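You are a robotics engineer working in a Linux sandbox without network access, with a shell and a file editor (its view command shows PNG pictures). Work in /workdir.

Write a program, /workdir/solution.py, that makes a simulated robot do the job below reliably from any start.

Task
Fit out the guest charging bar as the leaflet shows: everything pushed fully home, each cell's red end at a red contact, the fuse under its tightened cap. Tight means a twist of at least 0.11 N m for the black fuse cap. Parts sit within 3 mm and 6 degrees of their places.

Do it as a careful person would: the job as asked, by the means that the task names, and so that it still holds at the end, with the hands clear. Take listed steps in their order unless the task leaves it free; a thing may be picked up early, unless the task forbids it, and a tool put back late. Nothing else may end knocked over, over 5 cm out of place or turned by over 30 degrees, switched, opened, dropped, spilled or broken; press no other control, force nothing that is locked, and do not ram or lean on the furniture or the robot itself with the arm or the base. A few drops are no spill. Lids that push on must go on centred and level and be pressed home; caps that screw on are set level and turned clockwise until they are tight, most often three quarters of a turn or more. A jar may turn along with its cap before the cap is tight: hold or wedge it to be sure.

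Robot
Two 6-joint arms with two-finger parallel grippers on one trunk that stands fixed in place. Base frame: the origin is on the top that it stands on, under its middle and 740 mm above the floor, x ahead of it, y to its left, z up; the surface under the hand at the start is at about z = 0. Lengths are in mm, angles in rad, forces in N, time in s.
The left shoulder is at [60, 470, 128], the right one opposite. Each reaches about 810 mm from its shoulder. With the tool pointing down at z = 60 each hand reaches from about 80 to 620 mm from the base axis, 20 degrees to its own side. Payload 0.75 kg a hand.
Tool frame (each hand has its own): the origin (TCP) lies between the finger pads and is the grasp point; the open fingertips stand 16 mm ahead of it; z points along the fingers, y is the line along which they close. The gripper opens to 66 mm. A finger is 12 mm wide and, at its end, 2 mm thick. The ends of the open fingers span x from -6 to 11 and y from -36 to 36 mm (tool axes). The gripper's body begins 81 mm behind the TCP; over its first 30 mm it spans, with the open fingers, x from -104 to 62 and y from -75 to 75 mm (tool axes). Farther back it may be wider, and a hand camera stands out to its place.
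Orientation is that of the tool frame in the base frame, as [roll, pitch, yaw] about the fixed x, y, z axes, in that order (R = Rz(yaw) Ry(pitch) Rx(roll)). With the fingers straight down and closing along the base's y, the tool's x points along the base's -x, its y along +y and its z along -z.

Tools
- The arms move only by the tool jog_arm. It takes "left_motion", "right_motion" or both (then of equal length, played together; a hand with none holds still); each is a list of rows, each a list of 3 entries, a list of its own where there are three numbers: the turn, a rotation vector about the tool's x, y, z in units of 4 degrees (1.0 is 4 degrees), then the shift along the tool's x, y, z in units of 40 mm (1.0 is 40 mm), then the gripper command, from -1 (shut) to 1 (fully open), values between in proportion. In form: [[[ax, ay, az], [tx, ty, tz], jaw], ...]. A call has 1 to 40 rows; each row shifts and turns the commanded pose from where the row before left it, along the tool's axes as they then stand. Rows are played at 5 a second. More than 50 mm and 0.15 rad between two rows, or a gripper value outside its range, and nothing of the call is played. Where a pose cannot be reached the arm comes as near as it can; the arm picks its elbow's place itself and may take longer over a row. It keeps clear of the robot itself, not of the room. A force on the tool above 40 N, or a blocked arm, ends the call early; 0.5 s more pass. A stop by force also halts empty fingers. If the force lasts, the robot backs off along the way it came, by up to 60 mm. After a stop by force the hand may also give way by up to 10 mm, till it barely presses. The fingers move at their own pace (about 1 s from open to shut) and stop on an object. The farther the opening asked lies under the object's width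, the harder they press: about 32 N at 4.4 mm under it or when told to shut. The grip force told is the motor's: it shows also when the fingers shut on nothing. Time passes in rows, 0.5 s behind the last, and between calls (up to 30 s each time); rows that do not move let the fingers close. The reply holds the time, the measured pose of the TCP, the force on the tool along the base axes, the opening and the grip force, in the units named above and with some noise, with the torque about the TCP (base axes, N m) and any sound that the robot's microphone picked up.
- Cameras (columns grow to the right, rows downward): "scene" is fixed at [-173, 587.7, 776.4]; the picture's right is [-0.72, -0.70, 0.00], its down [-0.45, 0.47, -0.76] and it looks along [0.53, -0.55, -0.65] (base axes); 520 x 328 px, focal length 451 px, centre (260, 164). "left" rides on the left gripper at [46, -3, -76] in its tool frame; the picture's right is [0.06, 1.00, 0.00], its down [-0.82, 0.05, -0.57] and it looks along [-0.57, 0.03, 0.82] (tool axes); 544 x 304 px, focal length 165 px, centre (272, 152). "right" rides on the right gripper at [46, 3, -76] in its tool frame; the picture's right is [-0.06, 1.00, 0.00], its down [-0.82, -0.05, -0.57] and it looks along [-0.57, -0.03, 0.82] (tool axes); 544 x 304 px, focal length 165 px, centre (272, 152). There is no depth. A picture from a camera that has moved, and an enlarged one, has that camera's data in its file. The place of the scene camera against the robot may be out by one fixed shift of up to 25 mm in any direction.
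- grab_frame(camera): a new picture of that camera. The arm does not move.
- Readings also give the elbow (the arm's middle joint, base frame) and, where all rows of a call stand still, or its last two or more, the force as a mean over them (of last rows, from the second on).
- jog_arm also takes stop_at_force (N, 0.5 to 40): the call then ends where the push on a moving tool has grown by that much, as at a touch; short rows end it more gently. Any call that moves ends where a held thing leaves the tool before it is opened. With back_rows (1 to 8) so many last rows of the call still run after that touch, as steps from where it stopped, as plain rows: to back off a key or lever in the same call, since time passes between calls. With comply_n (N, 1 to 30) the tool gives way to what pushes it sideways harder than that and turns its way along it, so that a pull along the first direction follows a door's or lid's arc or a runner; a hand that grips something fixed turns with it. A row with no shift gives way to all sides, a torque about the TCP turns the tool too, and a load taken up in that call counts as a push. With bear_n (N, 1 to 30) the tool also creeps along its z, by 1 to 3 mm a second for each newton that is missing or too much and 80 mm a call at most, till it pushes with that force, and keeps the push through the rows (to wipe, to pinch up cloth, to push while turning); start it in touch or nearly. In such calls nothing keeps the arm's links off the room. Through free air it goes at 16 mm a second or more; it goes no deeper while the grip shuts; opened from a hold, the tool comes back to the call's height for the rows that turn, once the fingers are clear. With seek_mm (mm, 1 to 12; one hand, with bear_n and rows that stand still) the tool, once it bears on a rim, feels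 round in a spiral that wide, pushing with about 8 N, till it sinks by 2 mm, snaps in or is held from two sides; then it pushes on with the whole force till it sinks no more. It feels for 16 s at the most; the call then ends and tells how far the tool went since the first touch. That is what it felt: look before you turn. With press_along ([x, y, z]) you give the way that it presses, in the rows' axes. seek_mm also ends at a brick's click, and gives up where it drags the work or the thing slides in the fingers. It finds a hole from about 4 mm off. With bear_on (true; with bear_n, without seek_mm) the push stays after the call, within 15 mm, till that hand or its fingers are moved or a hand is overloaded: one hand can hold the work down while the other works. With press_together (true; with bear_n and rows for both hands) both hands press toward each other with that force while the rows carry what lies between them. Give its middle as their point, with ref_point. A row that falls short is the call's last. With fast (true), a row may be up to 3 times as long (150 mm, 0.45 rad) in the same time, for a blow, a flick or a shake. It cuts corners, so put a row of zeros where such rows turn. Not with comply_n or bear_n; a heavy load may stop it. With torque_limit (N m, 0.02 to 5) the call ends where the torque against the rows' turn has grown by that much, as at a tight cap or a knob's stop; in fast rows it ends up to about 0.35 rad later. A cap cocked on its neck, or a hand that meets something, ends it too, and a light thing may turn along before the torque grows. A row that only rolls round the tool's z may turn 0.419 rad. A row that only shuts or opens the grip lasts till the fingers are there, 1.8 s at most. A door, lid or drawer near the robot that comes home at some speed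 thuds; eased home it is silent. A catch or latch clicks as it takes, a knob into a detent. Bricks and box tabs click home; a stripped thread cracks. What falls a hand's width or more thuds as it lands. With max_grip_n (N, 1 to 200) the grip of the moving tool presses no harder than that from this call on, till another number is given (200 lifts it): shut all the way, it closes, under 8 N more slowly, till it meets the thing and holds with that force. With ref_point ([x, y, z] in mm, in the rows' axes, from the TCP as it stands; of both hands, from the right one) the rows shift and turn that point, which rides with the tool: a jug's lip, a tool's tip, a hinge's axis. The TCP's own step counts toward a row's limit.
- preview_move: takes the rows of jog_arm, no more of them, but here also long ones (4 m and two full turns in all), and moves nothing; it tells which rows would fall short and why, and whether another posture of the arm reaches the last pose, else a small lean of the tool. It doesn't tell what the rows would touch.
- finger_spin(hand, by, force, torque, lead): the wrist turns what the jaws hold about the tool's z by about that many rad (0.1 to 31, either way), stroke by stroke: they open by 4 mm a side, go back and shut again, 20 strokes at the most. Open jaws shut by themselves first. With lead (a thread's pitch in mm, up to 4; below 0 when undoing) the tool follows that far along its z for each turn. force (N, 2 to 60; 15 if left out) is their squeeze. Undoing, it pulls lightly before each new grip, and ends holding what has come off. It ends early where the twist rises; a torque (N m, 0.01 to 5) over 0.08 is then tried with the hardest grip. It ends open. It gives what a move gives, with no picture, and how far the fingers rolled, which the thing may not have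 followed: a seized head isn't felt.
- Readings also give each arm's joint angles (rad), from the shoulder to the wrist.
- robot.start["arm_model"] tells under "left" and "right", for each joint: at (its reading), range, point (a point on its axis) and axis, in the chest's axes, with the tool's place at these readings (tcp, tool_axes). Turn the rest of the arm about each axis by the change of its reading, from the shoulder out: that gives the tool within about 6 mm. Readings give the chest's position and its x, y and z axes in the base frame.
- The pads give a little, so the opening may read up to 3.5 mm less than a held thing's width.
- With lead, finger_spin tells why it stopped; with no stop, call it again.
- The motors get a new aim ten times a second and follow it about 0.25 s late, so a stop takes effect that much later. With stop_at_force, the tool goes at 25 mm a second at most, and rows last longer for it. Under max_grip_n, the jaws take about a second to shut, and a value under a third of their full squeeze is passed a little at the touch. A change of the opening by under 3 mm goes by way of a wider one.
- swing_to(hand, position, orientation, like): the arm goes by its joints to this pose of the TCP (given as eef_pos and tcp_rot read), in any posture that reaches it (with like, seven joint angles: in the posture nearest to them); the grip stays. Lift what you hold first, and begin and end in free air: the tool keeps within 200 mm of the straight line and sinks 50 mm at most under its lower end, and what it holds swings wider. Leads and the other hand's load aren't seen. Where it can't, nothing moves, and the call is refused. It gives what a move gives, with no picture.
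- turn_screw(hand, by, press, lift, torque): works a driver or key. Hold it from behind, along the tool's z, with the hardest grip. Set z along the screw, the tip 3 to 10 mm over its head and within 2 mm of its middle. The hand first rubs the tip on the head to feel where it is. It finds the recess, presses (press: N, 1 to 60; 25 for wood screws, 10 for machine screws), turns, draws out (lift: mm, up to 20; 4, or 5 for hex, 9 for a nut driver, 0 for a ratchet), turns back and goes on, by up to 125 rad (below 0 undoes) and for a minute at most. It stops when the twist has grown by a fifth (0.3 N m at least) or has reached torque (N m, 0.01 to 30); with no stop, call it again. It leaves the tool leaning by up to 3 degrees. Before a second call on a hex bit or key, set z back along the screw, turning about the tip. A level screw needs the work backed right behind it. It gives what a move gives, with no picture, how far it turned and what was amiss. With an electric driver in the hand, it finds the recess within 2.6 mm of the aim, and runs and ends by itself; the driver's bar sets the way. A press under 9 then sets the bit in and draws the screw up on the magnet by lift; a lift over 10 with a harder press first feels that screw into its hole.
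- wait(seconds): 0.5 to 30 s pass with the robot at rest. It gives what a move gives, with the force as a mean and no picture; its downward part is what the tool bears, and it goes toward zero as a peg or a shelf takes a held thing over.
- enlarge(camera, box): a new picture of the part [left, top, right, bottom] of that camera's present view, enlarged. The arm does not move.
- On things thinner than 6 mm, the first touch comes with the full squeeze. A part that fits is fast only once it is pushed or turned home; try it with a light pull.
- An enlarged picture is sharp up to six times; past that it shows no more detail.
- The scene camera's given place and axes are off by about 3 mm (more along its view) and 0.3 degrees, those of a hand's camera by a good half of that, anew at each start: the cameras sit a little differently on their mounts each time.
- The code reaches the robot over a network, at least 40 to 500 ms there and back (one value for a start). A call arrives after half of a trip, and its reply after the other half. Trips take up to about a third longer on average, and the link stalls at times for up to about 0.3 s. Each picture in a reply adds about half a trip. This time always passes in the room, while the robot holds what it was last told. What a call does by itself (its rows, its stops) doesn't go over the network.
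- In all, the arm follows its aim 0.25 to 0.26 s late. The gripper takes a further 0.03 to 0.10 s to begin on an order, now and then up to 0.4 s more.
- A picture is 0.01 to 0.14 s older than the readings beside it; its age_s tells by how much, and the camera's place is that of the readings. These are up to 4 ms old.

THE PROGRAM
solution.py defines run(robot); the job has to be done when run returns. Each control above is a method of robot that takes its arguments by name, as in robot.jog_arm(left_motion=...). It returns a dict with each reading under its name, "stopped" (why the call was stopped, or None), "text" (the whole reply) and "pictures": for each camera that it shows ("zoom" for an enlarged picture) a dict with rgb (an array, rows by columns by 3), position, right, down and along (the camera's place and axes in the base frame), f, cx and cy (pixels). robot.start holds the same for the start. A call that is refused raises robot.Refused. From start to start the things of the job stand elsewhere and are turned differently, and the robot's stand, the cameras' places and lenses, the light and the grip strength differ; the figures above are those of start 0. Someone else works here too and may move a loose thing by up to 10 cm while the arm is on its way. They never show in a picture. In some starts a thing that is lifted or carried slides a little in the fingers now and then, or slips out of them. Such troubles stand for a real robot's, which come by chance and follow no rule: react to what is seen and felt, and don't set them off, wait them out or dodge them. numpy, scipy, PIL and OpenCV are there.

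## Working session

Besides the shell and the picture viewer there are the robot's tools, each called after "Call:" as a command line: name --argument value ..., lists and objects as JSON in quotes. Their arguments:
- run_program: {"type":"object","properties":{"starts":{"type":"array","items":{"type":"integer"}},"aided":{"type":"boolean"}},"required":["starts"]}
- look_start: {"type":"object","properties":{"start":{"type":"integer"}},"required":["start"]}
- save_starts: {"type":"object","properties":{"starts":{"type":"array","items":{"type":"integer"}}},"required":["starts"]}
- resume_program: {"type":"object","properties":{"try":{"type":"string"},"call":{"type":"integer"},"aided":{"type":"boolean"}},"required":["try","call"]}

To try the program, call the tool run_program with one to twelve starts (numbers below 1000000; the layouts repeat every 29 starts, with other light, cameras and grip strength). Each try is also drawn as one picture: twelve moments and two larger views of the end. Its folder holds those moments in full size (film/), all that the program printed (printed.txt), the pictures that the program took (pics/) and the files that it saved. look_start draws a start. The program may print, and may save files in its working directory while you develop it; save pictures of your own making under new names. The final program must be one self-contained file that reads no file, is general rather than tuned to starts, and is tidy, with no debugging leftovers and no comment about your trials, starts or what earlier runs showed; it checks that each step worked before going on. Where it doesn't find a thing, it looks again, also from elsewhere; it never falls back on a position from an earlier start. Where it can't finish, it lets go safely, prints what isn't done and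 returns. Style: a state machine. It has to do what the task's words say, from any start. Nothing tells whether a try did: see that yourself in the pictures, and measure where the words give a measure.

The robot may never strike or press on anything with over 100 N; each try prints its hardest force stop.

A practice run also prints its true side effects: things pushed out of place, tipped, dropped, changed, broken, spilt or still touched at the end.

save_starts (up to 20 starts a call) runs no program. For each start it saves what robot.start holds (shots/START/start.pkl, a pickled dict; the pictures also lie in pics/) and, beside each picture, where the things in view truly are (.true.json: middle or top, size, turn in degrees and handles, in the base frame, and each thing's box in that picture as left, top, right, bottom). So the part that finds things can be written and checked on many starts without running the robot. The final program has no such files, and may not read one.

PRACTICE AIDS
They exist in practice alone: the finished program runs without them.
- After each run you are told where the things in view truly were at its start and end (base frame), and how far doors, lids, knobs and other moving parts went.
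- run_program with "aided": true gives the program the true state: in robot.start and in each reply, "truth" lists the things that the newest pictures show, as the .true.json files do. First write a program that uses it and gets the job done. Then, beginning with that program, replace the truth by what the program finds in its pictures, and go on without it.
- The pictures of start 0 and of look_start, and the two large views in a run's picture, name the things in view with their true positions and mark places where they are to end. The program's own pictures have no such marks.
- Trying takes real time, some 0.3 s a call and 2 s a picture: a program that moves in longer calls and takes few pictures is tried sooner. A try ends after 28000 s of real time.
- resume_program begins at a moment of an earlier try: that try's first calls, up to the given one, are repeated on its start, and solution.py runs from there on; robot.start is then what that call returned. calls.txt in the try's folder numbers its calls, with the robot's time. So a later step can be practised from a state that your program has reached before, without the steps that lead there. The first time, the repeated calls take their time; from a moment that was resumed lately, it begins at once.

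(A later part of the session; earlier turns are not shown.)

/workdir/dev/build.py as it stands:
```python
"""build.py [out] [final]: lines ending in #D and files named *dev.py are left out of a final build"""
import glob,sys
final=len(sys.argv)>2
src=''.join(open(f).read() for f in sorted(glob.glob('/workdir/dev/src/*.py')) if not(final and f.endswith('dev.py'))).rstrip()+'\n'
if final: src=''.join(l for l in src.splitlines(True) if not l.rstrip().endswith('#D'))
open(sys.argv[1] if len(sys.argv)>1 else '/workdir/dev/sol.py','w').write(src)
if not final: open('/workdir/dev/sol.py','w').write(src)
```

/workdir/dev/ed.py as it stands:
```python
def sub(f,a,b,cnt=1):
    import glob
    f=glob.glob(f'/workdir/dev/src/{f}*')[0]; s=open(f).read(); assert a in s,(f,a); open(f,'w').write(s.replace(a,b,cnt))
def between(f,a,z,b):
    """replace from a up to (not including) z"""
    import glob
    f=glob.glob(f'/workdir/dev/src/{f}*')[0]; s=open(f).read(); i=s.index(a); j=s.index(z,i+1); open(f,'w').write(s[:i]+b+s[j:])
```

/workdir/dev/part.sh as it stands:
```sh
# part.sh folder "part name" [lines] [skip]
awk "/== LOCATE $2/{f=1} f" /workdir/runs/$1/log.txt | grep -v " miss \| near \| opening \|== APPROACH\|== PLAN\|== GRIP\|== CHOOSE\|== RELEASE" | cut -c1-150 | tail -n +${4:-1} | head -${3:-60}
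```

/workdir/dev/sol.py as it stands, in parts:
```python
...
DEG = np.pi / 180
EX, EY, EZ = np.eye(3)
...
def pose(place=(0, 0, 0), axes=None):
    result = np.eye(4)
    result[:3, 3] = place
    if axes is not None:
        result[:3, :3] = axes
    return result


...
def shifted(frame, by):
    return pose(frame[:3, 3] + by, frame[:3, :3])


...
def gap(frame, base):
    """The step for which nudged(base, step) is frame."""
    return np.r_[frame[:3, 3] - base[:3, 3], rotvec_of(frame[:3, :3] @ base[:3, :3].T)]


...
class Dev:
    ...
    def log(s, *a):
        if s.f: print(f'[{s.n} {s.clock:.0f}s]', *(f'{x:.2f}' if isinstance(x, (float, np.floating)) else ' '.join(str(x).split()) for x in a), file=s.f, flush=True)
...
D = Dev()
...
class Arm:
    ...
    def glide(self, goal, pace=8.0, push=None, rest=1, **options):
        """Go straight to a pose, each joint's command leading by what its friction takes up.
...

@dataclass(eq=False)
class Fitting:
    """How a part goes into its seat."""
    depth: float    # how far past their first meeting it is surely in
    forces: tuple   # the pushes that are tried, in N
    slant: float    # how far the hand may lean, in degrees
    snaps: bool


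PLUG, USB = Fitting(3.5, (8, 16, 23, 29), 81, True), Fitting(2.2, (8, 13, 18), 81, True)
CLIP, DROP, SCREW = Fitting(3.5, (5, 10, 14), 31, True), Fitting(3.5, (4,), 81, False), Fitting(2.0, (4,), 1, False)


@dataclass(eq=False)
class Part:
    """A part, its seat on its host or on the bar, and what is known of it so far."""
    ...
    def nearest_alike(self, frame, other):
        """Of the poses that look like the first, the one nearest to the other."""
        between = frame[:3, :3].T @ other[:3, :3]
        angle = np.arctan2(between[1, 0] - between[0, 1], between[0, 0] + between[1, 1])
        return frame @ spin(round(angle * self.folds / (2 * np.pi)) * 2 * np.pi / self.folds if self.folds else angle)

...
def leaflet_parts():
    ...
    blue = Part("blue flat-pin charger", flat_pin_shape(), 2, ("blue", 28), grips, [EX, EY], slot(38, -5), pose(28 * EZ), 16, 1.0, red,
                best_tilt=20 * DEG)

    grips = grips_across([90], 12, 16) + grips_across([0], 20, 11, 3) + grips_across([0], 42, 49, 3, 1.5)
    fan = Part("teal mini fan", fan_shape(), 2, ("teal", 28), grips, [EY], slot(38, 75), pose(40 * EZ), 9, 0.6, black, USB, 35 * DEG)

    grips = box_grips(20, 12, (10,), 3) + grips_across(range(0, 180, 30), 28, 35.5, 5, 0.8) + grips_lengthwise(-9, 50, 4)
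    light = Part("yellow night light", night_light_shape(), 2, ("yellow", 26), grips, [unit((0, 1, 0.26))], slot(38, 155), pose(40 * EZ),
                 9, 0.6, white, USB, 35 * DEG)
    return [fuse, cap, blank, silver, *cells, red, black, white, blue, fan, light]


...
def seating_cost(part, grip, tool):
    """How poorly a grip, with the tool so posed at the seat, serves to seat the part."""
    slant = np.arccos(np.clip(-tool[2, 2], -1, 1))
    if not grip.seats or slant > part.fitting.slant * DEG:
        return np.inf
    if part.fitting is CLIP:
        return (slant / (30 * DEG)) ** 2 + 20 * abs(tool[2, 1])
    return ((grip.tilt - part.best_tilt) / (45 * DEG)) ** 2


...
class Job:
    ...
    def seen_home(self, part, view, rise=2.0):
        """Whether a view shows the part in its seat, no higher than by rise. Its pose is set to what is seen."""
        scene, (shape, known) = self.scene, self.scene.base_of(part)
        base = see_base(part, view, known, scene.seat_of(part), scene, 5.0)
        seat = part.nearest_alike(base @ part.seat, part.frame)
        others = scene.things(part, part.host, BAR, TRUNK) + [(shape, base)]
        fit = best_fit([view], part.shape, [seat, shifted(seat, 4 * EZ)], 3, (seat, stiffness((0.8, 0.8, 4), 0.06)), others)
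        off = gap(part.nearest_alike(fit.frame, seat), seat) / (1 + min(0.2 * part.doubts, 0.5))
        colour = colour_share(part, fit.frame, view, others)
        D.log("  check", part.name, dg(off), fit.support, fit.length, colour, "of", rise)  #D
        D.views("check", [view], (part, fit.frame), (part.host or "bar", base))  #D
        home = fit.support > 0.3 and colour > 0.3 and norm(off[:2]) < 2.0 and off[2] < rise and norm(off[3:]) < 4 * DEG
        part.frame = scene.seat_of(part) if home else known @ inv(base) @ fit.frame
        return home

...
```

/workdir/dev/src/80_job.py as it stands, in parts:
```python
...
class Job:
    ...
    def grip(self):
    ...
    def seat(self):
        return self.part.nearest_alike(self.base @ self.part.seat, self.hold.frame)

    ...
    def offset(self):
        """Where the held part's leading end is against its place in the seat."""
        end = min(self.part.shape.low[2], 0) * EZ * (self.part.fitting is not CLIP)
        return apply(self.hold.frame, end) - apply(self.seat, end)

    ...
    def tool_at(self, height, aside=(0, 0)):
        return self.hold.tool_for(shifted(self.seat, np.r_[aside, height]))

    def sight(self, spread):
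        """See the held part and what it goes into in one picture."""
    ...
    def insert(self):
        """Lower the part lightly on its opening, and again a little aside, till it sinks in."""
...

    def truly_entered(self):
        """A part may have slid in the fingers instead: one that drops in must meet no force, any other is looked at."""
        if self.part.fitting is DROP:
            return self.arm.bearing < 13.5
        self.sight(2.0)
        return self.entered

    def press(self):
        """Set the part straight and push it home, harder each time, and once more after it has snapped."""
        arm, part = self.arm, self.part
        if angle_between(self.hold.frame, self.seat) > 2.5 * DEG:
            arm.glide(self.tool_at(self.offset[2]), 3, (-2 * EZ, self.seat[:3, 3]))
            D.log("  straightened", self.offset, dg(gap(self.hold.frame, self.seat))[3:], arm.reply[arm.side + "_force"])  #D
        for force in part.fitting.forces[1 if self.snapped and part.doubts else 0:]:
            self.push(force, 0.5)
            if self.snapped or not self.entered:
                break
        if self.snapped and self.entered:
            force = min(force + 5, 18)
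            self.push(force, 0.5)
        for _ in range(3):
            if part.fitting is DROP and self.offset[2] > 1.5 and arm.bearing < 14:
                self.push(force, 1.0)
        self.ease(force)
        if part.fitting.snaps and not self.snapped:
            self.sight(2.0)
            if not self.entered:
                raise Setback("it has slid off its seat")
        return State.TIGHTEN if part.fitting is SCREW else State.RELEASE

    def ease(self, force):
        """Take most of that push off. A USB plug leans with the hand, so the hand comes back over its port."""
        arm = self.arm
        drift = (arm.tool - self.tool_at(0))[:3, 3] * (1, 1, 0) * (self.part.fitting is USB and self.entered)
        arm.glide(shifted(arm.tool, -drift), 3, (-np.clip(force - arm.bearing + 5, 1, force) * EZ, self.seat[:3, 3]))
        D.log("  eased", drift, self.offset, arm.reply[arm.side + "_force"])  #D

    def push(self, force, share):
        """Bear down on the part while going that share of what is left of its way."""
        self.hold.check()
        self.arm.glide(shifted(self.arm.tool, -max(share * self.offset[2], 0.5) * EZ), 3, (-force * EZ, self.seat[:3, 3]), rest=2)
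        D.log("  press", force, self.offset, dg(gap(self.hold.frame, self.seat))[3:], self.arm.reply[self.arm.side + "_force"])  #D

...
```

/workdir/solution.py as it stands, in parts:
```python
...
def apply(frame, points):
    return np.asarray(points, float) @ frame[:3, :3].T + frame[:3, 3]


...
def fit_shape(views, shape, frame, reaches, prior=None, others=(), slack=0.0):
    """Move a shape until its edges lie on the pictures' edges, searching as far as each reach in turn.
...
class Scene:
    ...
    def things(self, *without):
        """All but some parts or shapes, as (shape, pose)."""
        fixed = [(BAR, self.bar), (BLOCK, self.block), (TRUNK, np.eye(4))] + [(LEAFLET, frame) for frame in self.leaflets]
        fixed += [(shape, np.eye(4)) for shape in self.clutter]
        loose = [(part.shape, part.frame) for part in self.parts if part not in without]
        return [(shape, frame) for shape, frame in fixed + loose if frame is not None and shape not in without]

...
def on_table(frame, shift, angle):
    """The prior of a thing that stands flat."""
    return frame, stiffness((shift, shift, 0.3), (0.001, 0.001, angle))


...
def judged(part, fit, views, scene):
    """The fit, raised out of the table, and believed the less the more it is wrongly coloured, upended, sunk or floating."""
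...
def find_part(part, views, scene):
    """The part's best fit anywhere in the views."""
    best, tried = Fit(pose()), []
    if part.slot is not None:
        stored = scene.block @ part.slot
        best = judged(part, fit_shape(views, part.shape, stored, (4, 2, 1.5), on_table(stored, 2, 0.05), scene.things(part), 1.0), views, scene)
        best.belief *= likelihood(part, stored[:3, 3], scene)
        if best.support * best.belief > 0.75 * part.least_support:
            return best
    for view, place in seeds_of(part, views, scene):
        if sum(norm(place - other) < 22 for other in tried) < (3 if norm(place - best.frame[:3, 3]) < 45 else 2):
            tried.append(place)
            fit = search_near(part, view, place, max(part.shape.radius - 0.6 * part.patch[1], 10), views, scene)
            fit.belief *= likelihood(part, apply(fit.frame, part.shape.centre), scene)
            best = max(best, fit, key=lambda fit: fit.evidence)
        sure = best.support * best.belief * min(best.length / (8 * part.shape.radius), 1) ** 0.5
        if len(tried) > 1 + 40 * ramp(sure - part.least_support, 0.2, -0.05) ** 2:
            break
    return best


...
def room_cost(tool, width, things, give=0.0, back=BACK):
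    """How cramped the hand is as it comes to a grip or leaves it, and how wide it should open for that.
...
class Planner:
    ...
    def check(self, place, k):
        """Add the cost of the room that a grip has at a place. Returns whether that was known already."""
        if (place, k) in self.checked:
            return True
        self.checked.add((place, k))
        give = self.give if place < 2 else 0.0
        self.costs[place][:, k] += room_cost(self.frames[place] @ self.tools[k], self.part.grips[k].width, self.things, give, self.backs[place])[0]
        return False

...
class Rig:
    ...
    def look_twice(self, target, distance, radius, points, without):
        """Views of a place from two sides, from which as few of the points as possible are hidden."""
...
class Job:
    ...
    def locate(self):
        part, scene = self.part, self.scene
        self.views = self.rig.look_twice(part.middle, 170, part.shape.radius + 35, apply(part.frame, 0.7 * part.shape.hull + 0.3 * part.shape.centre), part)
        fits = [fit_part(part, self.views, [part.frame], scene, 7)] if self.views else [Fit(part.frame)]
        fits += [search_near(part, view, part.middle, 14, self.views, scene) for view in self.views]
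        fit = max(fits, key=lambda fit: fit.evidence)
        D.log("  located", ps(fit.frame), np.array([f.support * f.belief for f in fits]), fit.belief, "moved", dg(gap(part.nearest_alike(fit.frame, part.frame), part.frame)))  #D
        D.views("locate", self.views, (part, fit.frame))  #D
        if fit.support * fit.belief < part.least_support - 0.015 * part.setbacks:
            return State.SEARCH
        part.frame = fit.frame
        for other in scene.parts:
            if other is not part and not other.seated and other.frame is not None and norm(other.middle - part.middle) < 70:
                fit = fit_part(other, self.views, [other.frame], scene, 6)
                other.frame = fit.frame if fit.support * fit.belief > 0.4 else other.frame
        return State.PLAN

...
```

View /tmp/m.jpg

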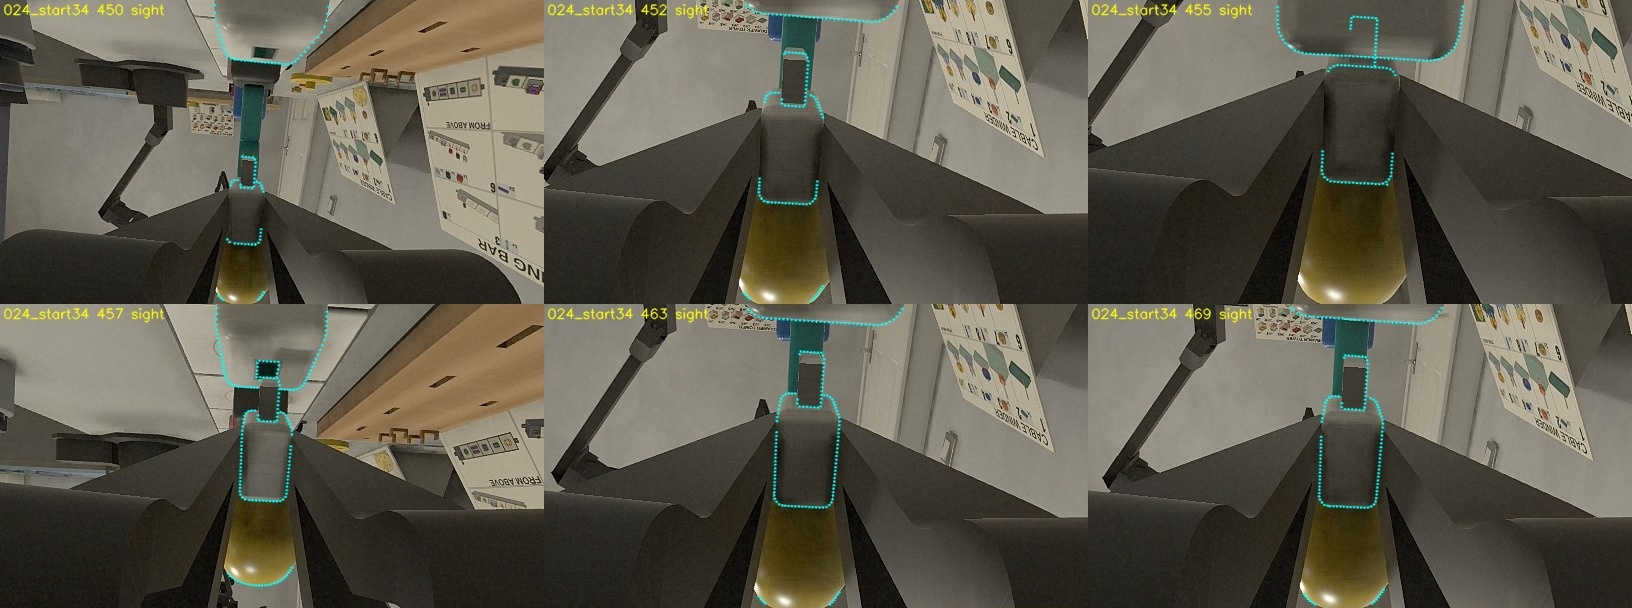

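```bash
cd /workdir/dev; python3 - <<'E'
import sys; sys.path.insert(0,'/workdir/dev')
from ed import *
sub('60',"9, 0.6, white, USB, 35 * DEG)","9, 0.6, white, USB, 30 * DEG)")
sub('70',"    return ((grip.tilt - part.best_tilt) / (45 * DEG)) ** 2\n","    return ((grip.tilt - part.best_tilt) / (45 * DEG)) ** 2 + 2.5 * (part.fitting is USB and slant > 65 * DEG)\n")
between('80','    def truly_entered','    def press(','''    def truly_entered(self):
        """A part may have slid in the fingers instead. Unless it sank deep with little force, it is looked at."""
        part, light = self.part, self.arm.bearing < 13.5
        if part.fitting is DROP or light and self.offset[2] < part.entry - 4.5:
            return light
        self.sight(2.0)
        return self.entered

''')
sub('80',"force = min(force + 5, 18)","force = min(force + 5, part.fitting.forces[1] + 1)")
between('80','        self.ease(force)\n','        if part.fitting.snaps and not','''        arm.glide(self.centred(), 3, (-np.clip(force - arm.bearing + 5, 1, force) * EZ, self.seat[:3, 3]))
        D.log("  eased", self.offset, arm.reply[arm.side + "_force"])  #D
''')
between('80','    def ease(','    def push(','''    def centred(self):
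        """The tool's pose; as a USB plug leans with the hand, for that one it is shifted back over the port."""
        drift = (self.arm.tool - self.tool_at(0))[:3, 3] * (1, 1, 0) * (self.part.fitting is USB)
        return shifted(self.arm.tool, -np.clip(drift, -3.5, 3.5))

''')
sub('80',"self.arm.glide(shifted(self.arm.tool, -max(share","self.arm.glide(shifted(self.centred(), -max(share")
E
python3 build.py; grep -n "def press" -A42 src/80_job.py | cut -d- -f2-; cd ../runs; for s in 30 32 35 39 57 66 71 82 99 199; do bash /workdir/dev/part.sh 024_start$s "teal" 100 | grep "eased" | cut -d' ' -f4-14| tr '\n' '|'; echo; done
```

```text
305:    def press(self):
        """Set the part straight and push it home, harder each time, and once more after it has snapped."""
        arm, part = self.arm, self.part
        if angle_between(self.hold.frame, self.seat) > 2.5 * DEG:
            arm.glide(self.tool_at(self.offset[2]), 3, (-2 * EZ, self.seat[:3, 3]))
            D.log("  straightened", self.offset, dg(gap(self.hold.frame, self.seat))[3:], arm.reply[arm.side + "_force"])  #D
        for force in part.fitting.forces[1 if self.snapped and part.doubts else 0:]:
            self.push(force, 0.5)
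            if self.snapped or not self.entered:
                break
        if self.snapped and self.entered:
            force = min(force + 5, part.fitting.forces[1] + 1)
            self.push(force, 0.5)
        for _ in range(3):
            if part.fitting is DROP and self.offset[2] > 1.5 and arm.bearing < 14:
                self.push(force, 1.0)
        arm.glide(self.centred(), 3, (-np.clip(force - arm.bearing + 5, 1, force) * EZ, self.seat[:3, 3]))
        D.log("  eased", self.offset, arm.reply[arm.side + "_force"])  #D
        if part.fitting.snaps and not self.snapped:
            self.sight(2.0)
            if not self.entered:
                raise Setback("it has slid off its seat")
        return State.TIGHTEN if part.fitting is SCREW else State.RELEASE

    def centred(self):
        """The tool's pose; as a USB plug leans with the hand, for that one it is shifted back over the port."""
        drift = (self.arm.tool - self.tool_at(0))[:3, 3] * (1, 1, 0) * (self.part.fitting is USB)
        return shifted(self.arm.tool, -np.clip(drift, -3.5, 3.5))

    def push(self, force, share):
        """Bear down on the part while going that share of what is left of its way."""
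        self.hold.check()
        self.arm.glide(shifted(self.centred(), -max(share * self.offset[2], 0.5) * EZ), 3, (-force * EZ, self.seat[:3, 3]), rest=2)
        D.log("  press", force, self.offset, dg(gap(self.hold.frame, self.seat))[3:], self.arm.reply[self.arm.side + "_force"])  #D

    def tighten(self):
        """Run the cap down in strokes with a grip light enough to slip, and try it with a firm one where it stops."""
        arm, part, tight = self.arm, self.part, False
        part.frame, self.hold = self.seat, None
        for stroke in range(8):
            arm.set_jaw(35)
            arm.roll(-2.75 - arm.joints[5])
            over = pose(apply(part.frame, (27 - min(stroke, 3)) * EZ), axes_from(-part.frame[:3, 2], arm.tool[:3, 1]))
[ 0.15 -0.08 -0. ] [ 0.7 -0.74 -0.01] [4.6, -10.6,|[ 1.98 -0.11 -0. ] [ 0.79 -1.36 -0.23] [6.0, -10.6,|
[-1.02 0.76 -0. ] [-0.78 0.6 -0.32] [-7.5, 6.0, -3.2]|[ 0.52 -0.88 0. ] [ 0.86 -0.67 0.88] [1.7, -6.2,|
[-0.5 2.18 -0. ] [ 0.52 0.73 -1.3 ] [-6.5, 11.9,|[-1.96 3.77 0. ] [0.13 1.43 1.81] [-5.4, 8.3, 1.2]|
[-0.82 0.93 0. ] [-0.9 0.56 0.45] [-7.7, 11.7, 0.7]|[-0.51 0.17 0. ] [-0.15 -0.36 1.37] [-5.0, 9.3, -0.6]|
[-0. -1.58 0. ] [ 0.66 -1.19 -0.07] [-3.1, -7.6, 4.4]|[-0.28 -0.62 0. ] [ 0.12 -1.31 0.63] [5.5, -15.1, 3.4]|
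[-0.09 -2.45 -0. ] [ 0.39 -1.9 -0.02] [-3.2, -12.0, 4.5]|[ 0.21 -0.6 0. ] [ 0.78 -1.7 0.81] [4.0, -10.1,|
[ 0.94 -3.55 0. ] [ 1.33 -3.15 0.29] [-7.1, -16.2,|[-0.18 0.23 -0. ] [-0.3 2.87 -0.99] [-7.5, 9.1, -1.4]|
[ 0.49 2.17 -0. ] [ 1.01 1.89 -0.67] [-1.7, 8.1,|[ 2.17 -1.57 -0. ] [ 2.59 -0.69 -0.32] [8.5, -8.6,|
[-0.65 2.72 -0. ] [-0.23 3.33 -0.31] [-5.6, 15.1, 0.8]|[ 0.27 -1. 0. ] [ 0.84 -1.55 0.49] [4.3, -10.2,|
[-1.44 1.45 -0. ] [-0.69 1.27 -0.76] [-3.1, 2.3, 3.3]|[-1.35 0.98 0. ] [-1.15 1.05 1.23] [-7.0, 8.8, 1.5]|
```

```bash
cd /workdir/runs; python3 - <<'E'
import glob,re,numpy as np
for name,h in (('teal',30.6),('yellow',20.5),('black',10.5),('white',10.5)):
    V=[]
    for f in glob.glob('02[34]_*/log.txt'):
        for l in open(f):
            if ' check '+name in l:
                v=[float(x) for x in re.findall(r'\[([-\d. ,e+]+)\]',l)[0].split()]
                V.append((round(np.hypot(v[0]+np.radians(v[4])*h,v[1]-np.radians(v[3])*h),1),f[2]+'_'+f[9:-8]))
    print(name,len(V),[(float(a),b) for a,b in sorted(V)[::-1][:12]])
E
```

```text
teal 46 [(2.6, '3_53'), (2.1, '4_66'), (1.9, '4_30'), (1.9, '3_53'), (1.7, '3_29'), (1.6, '3_33'), (1.4, '3_38'), (1.3, '4_71'), (1.3, '4_66'), (1.3, '4_57'), (1.3, '4_57'), (1.3, '3_41')]
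yellow 66 [(3.4, '4_58'), (3.3, '3_29'), (2.9, '4_58'), (2.9, '3_29'), (2.8, '4_34'), (2.5, '4_82'), (2.4, '4_58'), (2.0, '3_41'), (1.9, '4_82'), (1.8, '4_82'), (1.8, '3_53'), (1.8, '3_36')]
black 52 [(1.9, '4_58'), (1.7, '4_35'), (1.5, '3_29'), (1.4, '3_29'), (1.3, '3_42'), (1.2, '3_42'), (1.1, '3_36'), (1.0, '4_35'), (1.0, '3_53'), (0.9, '4_57'), (0.9, '4_39'), (0.9, '4_34')]
white 46 [(1.2, '4_35'), (1.0, '3_41'), (0.9, '4_82'), (0.9, '4_57'), (0.9, '4_34'), (0.9, '4_32'), (0.9, '4_30'), (0.9, '3_26'), (0.8, '4_99'), (0.8, '4_71'), (0.8, '3_53'), (0.8, '3_38')]
```

```bash
cd /workdir/dev; python3 - <<'E'
import sys; sys.path.insert(0,'/workdir/dev')
from ed import *
between('60','    depth: float    # how far past','@dataclass(eq=False)\nclass Part','''    depth: float        # how far past their first meeting it is surely in
    slant: float        # how far the hand may lean, in degrees
    forces: tuple       # the pushes that are tried, in N
    snaps: bool = True
    last: float = 18.0  # the hardest push after the snap


PLUG, USB, CLIP = Fitting(3.5, 81, (8, 16, 23, 29)), Fitting(2.2, 81, (8, 13, 18), last=14), Fitting(3.5, 31, (5, 10, 14))
DROP, SCREW = Fitting(3.5, 81, (4,), snaps=False), Fitting(2.0, 1, (4,), snaps=False)


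''')
sub('80',"min(force + 5, part.fitting.forces[1] + 1)","min(force + 5, part.fitting.last)")
sub('80',"        off = gap(part.nearest_alike(fit.frame, seat), seat) / (1 + min(0.2 * part.doubts, 0.5))\n","        middle = pose(part.shape.centre)\n        off = gap(part.nearest_alike(fit.frame, seat) @ middle, seat @ middle) / (1 + min(0.2 * part.doubts, 0.5))\n")
E
python3 build.py; cat build.py; python3 build.py /tmp/final.py final; wc /tmp/final.py; awk 'length>140' /tmp/final.py | wc -l; grep -n "D\.\|#D" /tmp/final.py | head; sed -n 1,250p /tmp/final.py
```

```text
"""build.py [out] [final]: lines ending in #D and files named *dev.py are left out of a final build"""
import glob,sys
final=len(sys.argv)>2
src=''.join(open(f).read() for f in sorted(glob.glob('/workdir/dev/src/*.py')) if not(final and f.endswith('dev.py'))).rstrip()+'\n'
if final: src=''.join(l for l in src.splitlines(True) if not l.rstrip().endswith('#D'))
open(sys.argv[1] if len(sys.argv)>1 else '/workdir/dev/sol.py','w').write(src)
if not final: open('/workdir/dev/sol.py','w').write(src)
  2290  14001 113687 /tmp/final.py
3
"""Fits out the guest charging bar as its leaflet shows.

Things are located by fitting their shapes to the edges in the hand cameras' pictures.
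The fixed bar is the landmark on which the arms' readings are calibrated. A state machine
then finds, picks, inserts, presses and checks each part in the leaflet's order.
Lengths are in mm, angles in rad, and poses are 4 x 4 matrices.
"""
import enum
import functools
import heapq
import itertools
from dataclasses import dataclass, field

import cv2
import numpy as np
from scipy.spatial import ConvexHull
from scipy.spatial.transform import Rotation

cv2.setNumThreads(1)

DEG = np.pi / 180
EX, EY, EZ = np.eye(3)


# ---------------------------------------------------------------- geometry

def norm(v):
    return np.linalg.norm(v, axis=-1)


def unit(v):
    v = np.asarray(v, float)
    return v / np.maximum(norm(v), 1e-9)[..., None]


def turn(rotvec):
    return cv2.Rodrigues(np.array(rotvec, float))[0]


def turn_between(start, end):
    normal = np.cross(start, end)
    return turn(unit(normal) * np.arctan2(norm(normal), start @ end))


def rotvec_of(matrix):
    return Rotation.from_matrix(matrix[:3, :3]).as_rotvec()


def pose(place=(0, 0, 0), axes=None):
    result = np.eye(4)
    result[:3, 3] = place
    if axes is not None:
        result[:3, :3] = axes
    return result


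def spin(angle):
    return pose(axes=turn(EZ * angle))


def inv(frame):
    return pose(-frame[:3, :3].T @ frame[:3, 3], frame[:3, :3].T)


def apply(frame, points):
    return np.asarray(points, float) @ frame[:3, :3].T + frame[:3, 3]


def shifted(frame, by):
    return pose(frame[:3, 3] + by, frame[:3, :3])


def nudged(frame, step):
    """The frame moved by [shift, turn], both along the outer axes and about its own origin."""
    return pose(frame[:3, 3] + step[:3], turn(step[3:6]) @ frame[:3, :3])


def gap(frame, base):
    """The step for which nudged(base, step) is frame."""
    return np.r_[frame[:3, 3] - base[:3, 3], rotvec_of(frame[:3, :3] @ base[:3, :3].T)]


def axes_from(z, y):
    z = unit(z)
    x = unit(np.cross(y, z))
    return np.column_stack([x, np.cross(z, x), z])


def angle_between(frames, other):
    return np.arccos(np.clip(((frames[..., :3, :3] * other[:3, :3]).sum((-1, -2)) - 1) / 2, -1, 1))


def lean_of(frame):
    return float(np.arccos(np.clip(frame[2, 2], -1, 1)))


def ramp(value, zero, one):
    return np.clip((value - zero) / (one - zero), 0, 1)


def sphere_points(count):
    k = np.arange(count) + 0.5
    z, around = 1 - 2 * k / count, k * np.pi * (3 - 5 ** 0.5)
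    return np.column_stack([np.sqrt(1 - z * z) * np.cos(around), np.sqrt(1 - z * z) * np.sin(around), z])


# ---------------------------------------------------------------- shapes

STEP, DARK_INSIDE, LIGHT_INSIDE, DARK_LINE, LIGHT_LINE = range(5)
COLOURS = ("any", "white", "grey", "black", "red", "green", "yellow", "teal", "blue", "purple", "wood")
BOUNDING_WAYS = unit([w for w in itertools.product((-2.4, -1, 0, 1, 2.4), repeat=3)
                      if max(np.abs(w)) > 1 and (0 in w or min(np.abs(w)) > 1)])


@dataclass
class Solid:
    """A convex piece of a thing."""
    points: np.ndarray
    colour: str = "any"
    weight: float = 1.0
    kind: int = STEP

    def planes(self):
        if len(self.points) <= 20:
            return np.unique(ConvexHull(self.points).equations.round(6), axis=0)
        return np.column_stack([BOUNDING_WAYS, -(self.points @ BOUNDING_WAYS.T).max(0)])


@dataclass
class Mark:
    """A closed line on a thing, anticlockwise from outside, seen where all its faces are."""
    points: np.ndarray
    faces: tuple
    kind: int = STEP
    weight: float = 1.0


@dataclass
class Outline:
    """Samples of the edges that a camera sees of a shape."""
    points: np.ndarray
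    tangents: np.ndarray
    owners: np.ndarray

    def only(self, keep):
        return Outline(self.points[keep], self.tangents[keep], self.owners[keep])


class Shape:
    def __init__(self, solids, marks=()):
        self.solids, self.marks = list(solids), list(marks)
        pieces = self.solids + self.marks
        self.kinds = np.array([piece.kind for piece in pieces])
        self.weights = np.array([piece.weight for piece in pieces])
        self.colours = np.array([COLOURS.index(s.colour) for s in self.solids] + [0] * len(self.marks))
        self.points = np.vstack([solid.points for solid in self.solids])
        self.low, self.high = self.points.min(0), self.points.max(0)
        self.centre = (self.low + self.high) / 2
        self.radius = norm(self.points - self.centre).max()
        planes = [solid.planes() for solid in self.solids]
        self.firsts = np.cumsum([0] + [len(p) for p in planes[:-1]])
        self.planes = np.vstack(planes).astype(np.float32)

    def hull(self):
        """A few points that span the shape."""
        return np.unique(np.vstack([solid.points[(solid.points @ sphere_points(20).T).argmax(0)] for solid in self.solids]), axis=0)

    def distance(self, points):
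        """About how far each point lies outside the shape; negative inside."""
        sides = np.asarray(points, np.float32) @ self.planes[:, :3].T + self.planes[:, 3]
        return np.maximum.reduceat(sides, self.firsts, axis=1).min(1)

    def hides(self, eye, points, owners=None, swell=-0.15):
        """Which points the shape hides from the eye; a point's own solid does not count."""
        if not len(points):
            return np.zeros(0, bool)
        start = (self.planes[:, :3] @ eye + self.planes[:, 3] - swell).astype(np.float32)
        slope = (points - eye).astype(np.float32) @ self.planes[:, :3].T
        slope[slope == 0] = 1e-9
        cut = -start / slope
        enter = np.maximum.reduceat(np.where(slope < 0, cut, np.float32(0)), self.firsts, axis=1)
        leave = np.minimum.reduceat(np.where(slope > 0, cut, np.float32(1)), self.firsts, axis=1)
        through = np.maximum(enter, 0) < np.minimum(leave, 1)
        if owners is not None:
            own = np.flatnonzero(owners < len(self.solids))
            through[own, owners[own]] = False
        return through.any(1)

    def segments(self, eye):
        """The silhouettes of the solids and the marks that face the eye, as (from, to, owner)."""
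        for k, solid in enumerate(self.solids):
            if solid.weight > 0:
                rays = solid.points - eye
                ahead = unit(rays.mean(0))
                seen = rays @ axes_from(ahead, EX if abs(ahead[0]) < 0.8 else EY)
                flat = (seen[:, :2] / np.maximum(seen[:, 2:], 1)).astype(np.float32)
                ring = solid.points[cv2.convexHull(flat, clockwise=True, returnPoints=False)[:, 0]]
                yield ring, np.roll(ring, -1, 0), np.full(len(ring), k)
        for k, mark in enumerate(self.marks, len(self.solids)):
            rays = unit(eye - mark.points)
            seen = np.all([(rays * face).sum(1) > 0.2 for face in mark.faces], axis=0)
            yield mark.points[seen], np.roll(mark.points, -1, 0)[seen], np.full(seen.sum(), k)

    def outline(self, eye, spacing):
        starts, ends, owners = (np.concatenate(column) for column in zip(*self.segments(eye)))
        spans = ends - starts
        lengths = norm(np.cross(spans, unit(starts - eye))) + 1e-9
        total = np.cumsum(lengths)
        along = np.arange(spacing / 2, lengths.sum() - 1e-6, spacing)
        k = np.searchsorted(total, along)
        points = ends[k] - spans[k] * ((total[k] - along) / lengths[k])[:, None]
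        return Outline(points, unit(spans[k]), owners[k]).only(~self.hides(eye, points, owners[k]))


def box(xs, ys, zs, rounding=0.0):
    """Corner points of a box; a number in place of a range is a size about zero."""
    ranges = np.array([(-r / 2, r / 2) if np.isscalar(r) else sorted(r) for r in (xs, ys, zs)], float)
    signs = np.array(list(itertools.product((-1, 1), repeat=3)))
    corners = ranges.mean(1) + signs * ((ranges[:, 1] - ranges[:, 0]) / 2 - rounding)
    if not rounding:
        return corners
    octant = unit([w for w in itertools.product(range(5), repeat=3) if sum(w) == 4])
    return (corners[:, None] + rounding * signs[:, None] * octant).reshape(-1, 3)


def circle(radius, z, x=0.0, y=0.0, count=40):
    around = np.arange(count) * 2 * np.pi / count
    return np.column_stack([x + radius * np.cos(around), y + radius * np.sin(around), np.full(count, z)])


def lathe(profile, x=0.0, y=0.0, count=40):
    return np.vstack([circle(radius, z, x, y, count) for radius, z in profile])


def rectangle(length, width, z, x=0.0, y=0.0):
    return np.array([[x + a * length / 2, y + b * width / 2, z] for a, b in ((-1, -1), (1, -1), (1, 1), (-1, 1))])


def rim(radius, z, up=1, weight=1.0, axes=np.eye(3)):
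    """The near half of a cylinder's edge."""
    return Mark(circle(radius, z) @ axes.T, (axes @ EZ * up, circle(1, 0) @ axes.T), STEP, weight)


# ---------------------------------------------------------------- the things
# A part's frame has its origin where it is seated, z up and x along the line of its pins.

PLATE_TOP, PITCH, HOLDER_Y, HOLDER_TOP = 40.0, 88.0, -240.0, 47.2
BLOCK_TOP = 24.0
ALONG_X, ALONG_Y = turn(EY * 90 * DEG), turn(EX * 90 * DEG)
```

```bash
cd /workdir/dev; cat > lint.py <<'E'
import ast,sys,re,collections
src=open(sys.argv[1]).read(); t=ast.parse(src)
uses=collections.Counter([n.id for n in ast.walk(t) if isinstance(n,ast.Name) and isinstance(n.ctx,ast.Load)]+[n.attr for n in ast.walk(t) if isinstance(n,ast.Attribute) and isinstance(n.ctx,ast.Load)])
states=set(re.findall(r'    ([A-Z_]+) = enum',src))
for n in ast.walk(t):
    if isinstance(n,(ast.FunctionDef,ast.ClassDef)) and not uses[n.name] and not n.name.startswith('__') and n.name.upper() not in states: print('unused def',n.name)
    if isinstance(n,ast.FunctionDef):
        loads={m.id for m in ast.walk(n) if isinstance(m,ast.Name) and isinstance(m.ctx,ast.Load)}
        for v in {m.id for m in ast.walk(n) if isinstance(m,ast.Name) and isinstance(m.ctx,ast.Store)}|{a.arg for a in n.args.args}:
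            if v not in loads and v not in('_','self'): print('unused local',n.name,v)
    if isinstance(n,ast.Attribute) and isinstance(n.ctx,ast.Store) and not uses[n.attr]: print('unused attr',n.attr)
for n in t.body:
    if isinstance(n,ast.Assign):
        for m in ast.walk(n.targets[0]):
            if isinstance(m,ast.Name) and not uses[m.id]: print('unused const',m.id)
L=src.splitlines()
for i,l in enumerate(L):
    if len(l)>140: print('long',i+1,l.strip()[:60])
    if l.startswith('# -----') and (L[i-1] or L[i-2] or not L[i-3]): print('spacing',i+1,l[-25:])
    if l!=l.rstrip(): print('trail',i+1)
E
python3 lint.py /tmp/final.py; cat src/65_find.py | head -160
```

```text
spacing 971 the parts and their grips
long 1415 best = judged(part, fit_shape(views, part.shape, stored, (4,
long 1595 self.costs[place][:, k] += room_cost(self.frames[place] @ se
spacing 1660 ------ moving and looking
long 1947 self.views = self.rig.look_twice(part.middle, 170, part.shap
# ---------------------------------------------------------------- finding things

def on_table(frame, shift, angle):
    """The prior of a thing that stands flat."""
    return frame, stiffness((shift, shift, 0.3), (0.001, 0.001, angle))


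def find_block(views, scene):
    guesses = [scene.bar @ pose((x, y, 0)) for x in (148, 175) for y in range(-100, 101, 33)]
    fits = [fit_shape(views, BLOCK, guess, (22, 14, 8, 4, 2), on_table(guess, 50, 0.1), [(BAR, scene.bar)]) for guess in guesses]
    best = max(fits, key=lambda fit: fit.support)
    return best.frame if best.support > 0.4 else None


def find_leaflets(views, scene):
    """The leaflets that stand in a row behind the block."""
    guesses = [scene.bar @ pose((342, y, 0)) for y in range(-760, 761, 40)]
    fits = [fit_shape(views, LEAFLET, guess, (24, 14, 8), on_table(guess, 30, 0.04)) for guess in guesses]
    fits = [fit_shape(views, LEAFLET, fit.frame, (4, 2), on_table(fit.frame, 30, 0.04)) for fit in fits if fit.support > 0.3]
    found = []
    for fit in sorted(fits, key=lambda fit: (0.45 - fit.support) * fit.length):
        if fit.support > 0.45 and fit.length > 100 and all(norm(fit.frame[:3, 3] - other[:3, 3]) > 420 for other in found):
            found.append(fit.frame)
    return found


def find_clutter(views, scene):
    """Large coloured things that belong to other jobs, each as a low prism."""
    clutter = []
    for view in views:
        image = view.image(1)
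        coloured = (image.min(-1) < 0.62 * image.max(-1)) & (image.max(-1) > 0.3)
        strange = np.uint8(coloured & (cv2.dilate(view.mask(scene.things(TRUNK)), np.ones((13, 13))) == 0))
        strange = cv2.morphologyEx(strange, cv2.MORPH_OPEN, np.ones((5, 5)))
        for contour in cv2.findContours(strange, cv2.RETR_EXTERNAL, cv2.CHAIN_APPROX_SIMPLE)[0]:
            outline = np.float32(view.on_level(cv2.convexHull(contour)[:, 0], 14)[:, :2])
            if cv2.contourArea(outline) > 4500:
                corners = cv2.approxPolyDP(outline, 3, True)[:, 0]
                clutter.append(Shape([Solid(np.array([(x, y, z) for x, y in corners for z in (0, 34)], float))]))
    return clutter


def standing_out(view, colour, scene, without):
    """How much each pixel that no known thing explains has this colour."""
    image = view.image()
    known = [(shape, view.camera @ frame) for shape, frame in view.covers] + scene.things(BLOCK, TRUNK, LEAFLET, BAR, without)
    free = cv2.dilate(view.mask(known), np.ones((5, 5))) == 0
    bar, block, leaflets = (view.mask([thing for thing in scene.things() if thing[0] is kind]) for kind in (BAR, BLOCK, LEAFLET))
    like = likeness(colour, image) * free
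    if colour == "black":
        return like * np.where(bar, 0.5, 1)
    if colour != "white":
        return like * np.where(leaflets, 0.6, 1)
    free &= cv2.dilate(bar | leaflets, np.ones((5, 5))) == 0
    table = np.float32(free & (block == 0) & (like > 0.5))
    usual = cv2.blur(image[..., 2] * table, (91, 91)) / (cv2.blur(table, (91, 91)) + 1e-3)
    brighter = image[..., 2] / (usual + 1e-3)
    return like * free * np.where(cv2.erode(block, np.ones((5, 5))), ramp(image[..., 2], 0.3, 0.6), ramp(brighter, 1.05, 1.25))


def blobs(image, size):
    """The round bright patches of about this size in pixels, as (strength, pixel)."""
    smooth = cv2.GaussianBlur(np.float32(image), (0, 0), 0.38 * size) * (0.38 * size) ** 2 / 2
    xx, xy, yy = (cv2.Sobel(smooth, -1, order, 2 - order) for order in (2, 1, 0))
    heat = -(xx + yy) / 2 - np.hypot((xx - yy) / 2, xy)
    peaks = (heat == cv2.dilate(heat, np.ones((2 * int(size / 2) + 5,) * 2, np.uint8))) & (heat > 0.06)
    return [(heat[row, column], (column, row)) for row, column in np.argwhere(peaks)]


def likelihood(part, place, scene):
    """How much a place counts for a part: less far from the block, and where it has been looked for in vain."""
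    in_vain = sum(norm((place - other)[:2]) < 25 for other in part.ruled_out)
    return (0.7 + 0.3 * ramp(norm(place - scene.block[:3, 3]), 520, 380)) * 0.7 ** in_vain


def seeds_of(part, views, scene):
    """Places, with the view that shows them, that have a patch like the part's; the likeliest first."""
    colour, size = part.patch
    seeds = []
    for view in views:
        for strength, pixel in blobs(standing_out(view, colour, scene, part), size * view.f / (view.camera[2, 3] - 28)):
            place = view.on_level(pixel, 28)
            if norm((place[0] - 60, abs(place[1]) - 470)) > 130:
                whole = view.shows(place + circle(part.shape.radius, 0, count=12)).mean()
                free = ramp(clearance(place[None], scene.things(part, BLOCK)), -7, 0)
                seeds.append((strength * (0.3 + 0.7 * whole) * (0.3 + 0.7 * free) * likelihood(part, place, scene) ** 3, view, place))
    return [seed[1:] for seed in sorted(seeds, key=lambda seed: -seed[0])]


def colour_share(part, frame, view, others):
    """How much of what a view shows of the part's coloured solids has their colours."""
    eye, likes = apply(inv(frame), view.camera[:3, 3]), []
    for k, solid in enumerate(part.shape.solids):
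        if solid.colour != "any":
            low, high = solid.points.min(0), solid.points.max(0)
            points = (low + high) / 2 + 0.42 * (high - low) * sphere_points(int(norm(high - low) ** 2 / 60))
            points = apply(frame, points[~part.shape.hides(eye, points, np.full(len(points), k))])
            pixels = view.project(points[view.shows(points, others)])[0]
            if len(pixels):
                likes += list(likeness(solid.colour, view.sample(pixels[None]))[0])
    return np.mean(likes) if likes else 1.0


def judged(part, fit, views, scene):
    """The fit, raised out of the table, and believed the less the more it is wrongly coloured, upended, sunk or floating."""
    colour = np.mean([colour_share(part, fit.frame, view, scene.things(part, TRUNK)) for view in views])
    sunk = max(-apply(fit.frame, part.shape.points)[:, 2].min(), 0)
    toward = np.mean([unit(view.camera[:3, 3] - fit.frame[:3, 3]) for view in views], axis=0)
    fit.frame = shifted(fit.frame, sunk * toward / max(toward[2], 0.5))
    middle = apply(fit.frame, [part.shape.centre])
    body = apply(fit.frame, part.shape.hull[part.shape.hull[:, 2] >= 0])
    everything = apply(fit.frame, part.shape.hull)
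    things = scene.things(part)
    outside = min(clearance(middle, things) - 8, clearance(everything, things))
    for place in scene.places_of(part):
        if norm((fit.frame - place)[:2, 3]) < 10:
            outside = clearance(body, things) if part.fitting in (PLUG, USB) else 0
    fit.belief = ramp(colour, 0.1, 0.55) * (1 - 0.35 * ramp(lean_of(fit.frame), 105 * DEG, 140 * DEG)) * ramp(outside, -20, -7) \
        * ramp(sunk * min(len(views), 2), 30, 10) * ramp(clearance(apply(fit.frame, part.shape.points), things), 20, 4)
    return fit


def fit_part(part, views, guesses, scene, spread):
    """The part's best pose near any of the guesses, in the sharpest views that show it."""
    others = scene.things(part, TRUNK)
    middle = apply(guesses[0], part.shape.centre)
    around = apply(guesses[0], part.shape.solids[0].points)
    shown = [view.shows(around, others).mean() for view in views]
    views = [view for view, share in zip(views, shown) if share > max(0.6 * max(shown), 0.2)]
    views = sorted(views, key=lambda view: view.f / norm(view.camera[:3, 3] - middle))[-3:]
    if not views:
        return Fit(guesses[0])

    def best_of(starts, reach, lean, fits=()):
        fits = [*fits, *(judged(part, fit_shape(views, part.shape, start, narrowing(reach, views, start),
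                                                (start, stiffness(20, (lean, lean, 0.5))), others, 1.0), views, scene)
                         for start in starts)]
        return max(fits, key=lambda fit: fit.evidence)

    best = best_of(guesses, spread, 0.5)
    best = best_of([part.squared(guess) for guess in guesses], spread, 0.003, [best])
    best = best_of(part.mistakable(best.frame), 6, 0.3, [best])
    better = judged(part, best_fit(views, part.shape, [best.frame], 6, None, others, 1.0), views, scene)
    best = max(best, better, key=lambda fit: fit.evidence)
    square = best_of([part.squared(best.frame)], 6, 0.002)
    return square if square.evidence > 0.9 * best.evidence else best


def search_near(part, view, place, radius, views, scene):
    """The part's best pose in any attitude about a place."""
    others = scene.things(part, TRUNK, BLOCK, BAR, LEAFLET)
    fits = [fit_shape([view], part.shape, guess, narrowing(5, [view], guess), (guess, stiffness(12, 1.0)), others)
            for guess in part.templates.search(view, place, radius, 10, lambda attitudes: attitudes[:, 2, 2] > -0.6)]
    fits = sorted(fits, key=lambda fit: -fit.evidence * colour_share(part, fit.frame, view, others))[:4]
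    if fits[0].support < 0.3:
        return Fit(fits[0].frame)
    return fit_part(part, views, [fit.frame for fit in fits], scene, 7)


def see_base(part, view, guess, frame, scene, spread):
```

```bash
cd /workdir/dev; python3 - <<'E'
import sys; sys.path.insert(0,'/workdir/dev')
from ed import *
sub('65',"        best = judged(part, fit_shape(views, part.shape, stored, (4, 2, 1.5), on_table(stored, 2, 0.05), scene.things(part), 1.0), views, scene)\n",
"        best = fit_shape(views, part.shape, stored, (4, 2, 1.5), on_table(stored, 2, 0.05), scene.things(part), 1.0)\n        best = judged(part, best, views, scene)\n")
sub('70',"""        give = self.give if place < 2 else 0.0
        self.costs[place][:, k] += room_cost(self.frames[place] @ self.tools[k], self.part.grips[k].width, self.things, give, self.backs[place])[0]
""","""        grip, give = self.part.grips[k], self.give if place < 2 else 0.0
        self.costs[place][:, k] += room_cost(self.frames[place] @ grip.tool, grip.width, self.things, give, self.backs[place])[0]
""")
sub('80',"        self.views = self.rig.look_twice(part.middle, 170, part.shape.radius + 35, apply(part.frame, 0.7 * part.shape.hull + 0.3 * part.shape.centre), part)\n",
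"        core = apply(part.frame, 0.7 * part.shape.hull + 0.3 * part.shape.centre)\n        self.views = self.rig.look_twice(part.middle, 170, part.shape.radius + 35, core, part)\n")
s=open('build.py').read()
s=s.replace("src=''.join(open(f).read() for f","src='\\n\\n\\n'.join(open(f).read().strip('\\n') for f")
open('build.py','w').write(s)
E
python3 build.py /tmp/final.py final; python3 lint.py /tmp/final.py; python3 build.py /workdir/solution.py; python3 t_plan.py 024_start34 024_start82
```

```text
024_start34: |purp w14t90c0.0 w14t90c0.2 |yell w28t50c4.0 3s
024_start82: |yell V3.0w59t90c0.7 w28t60c1.9 3s
```

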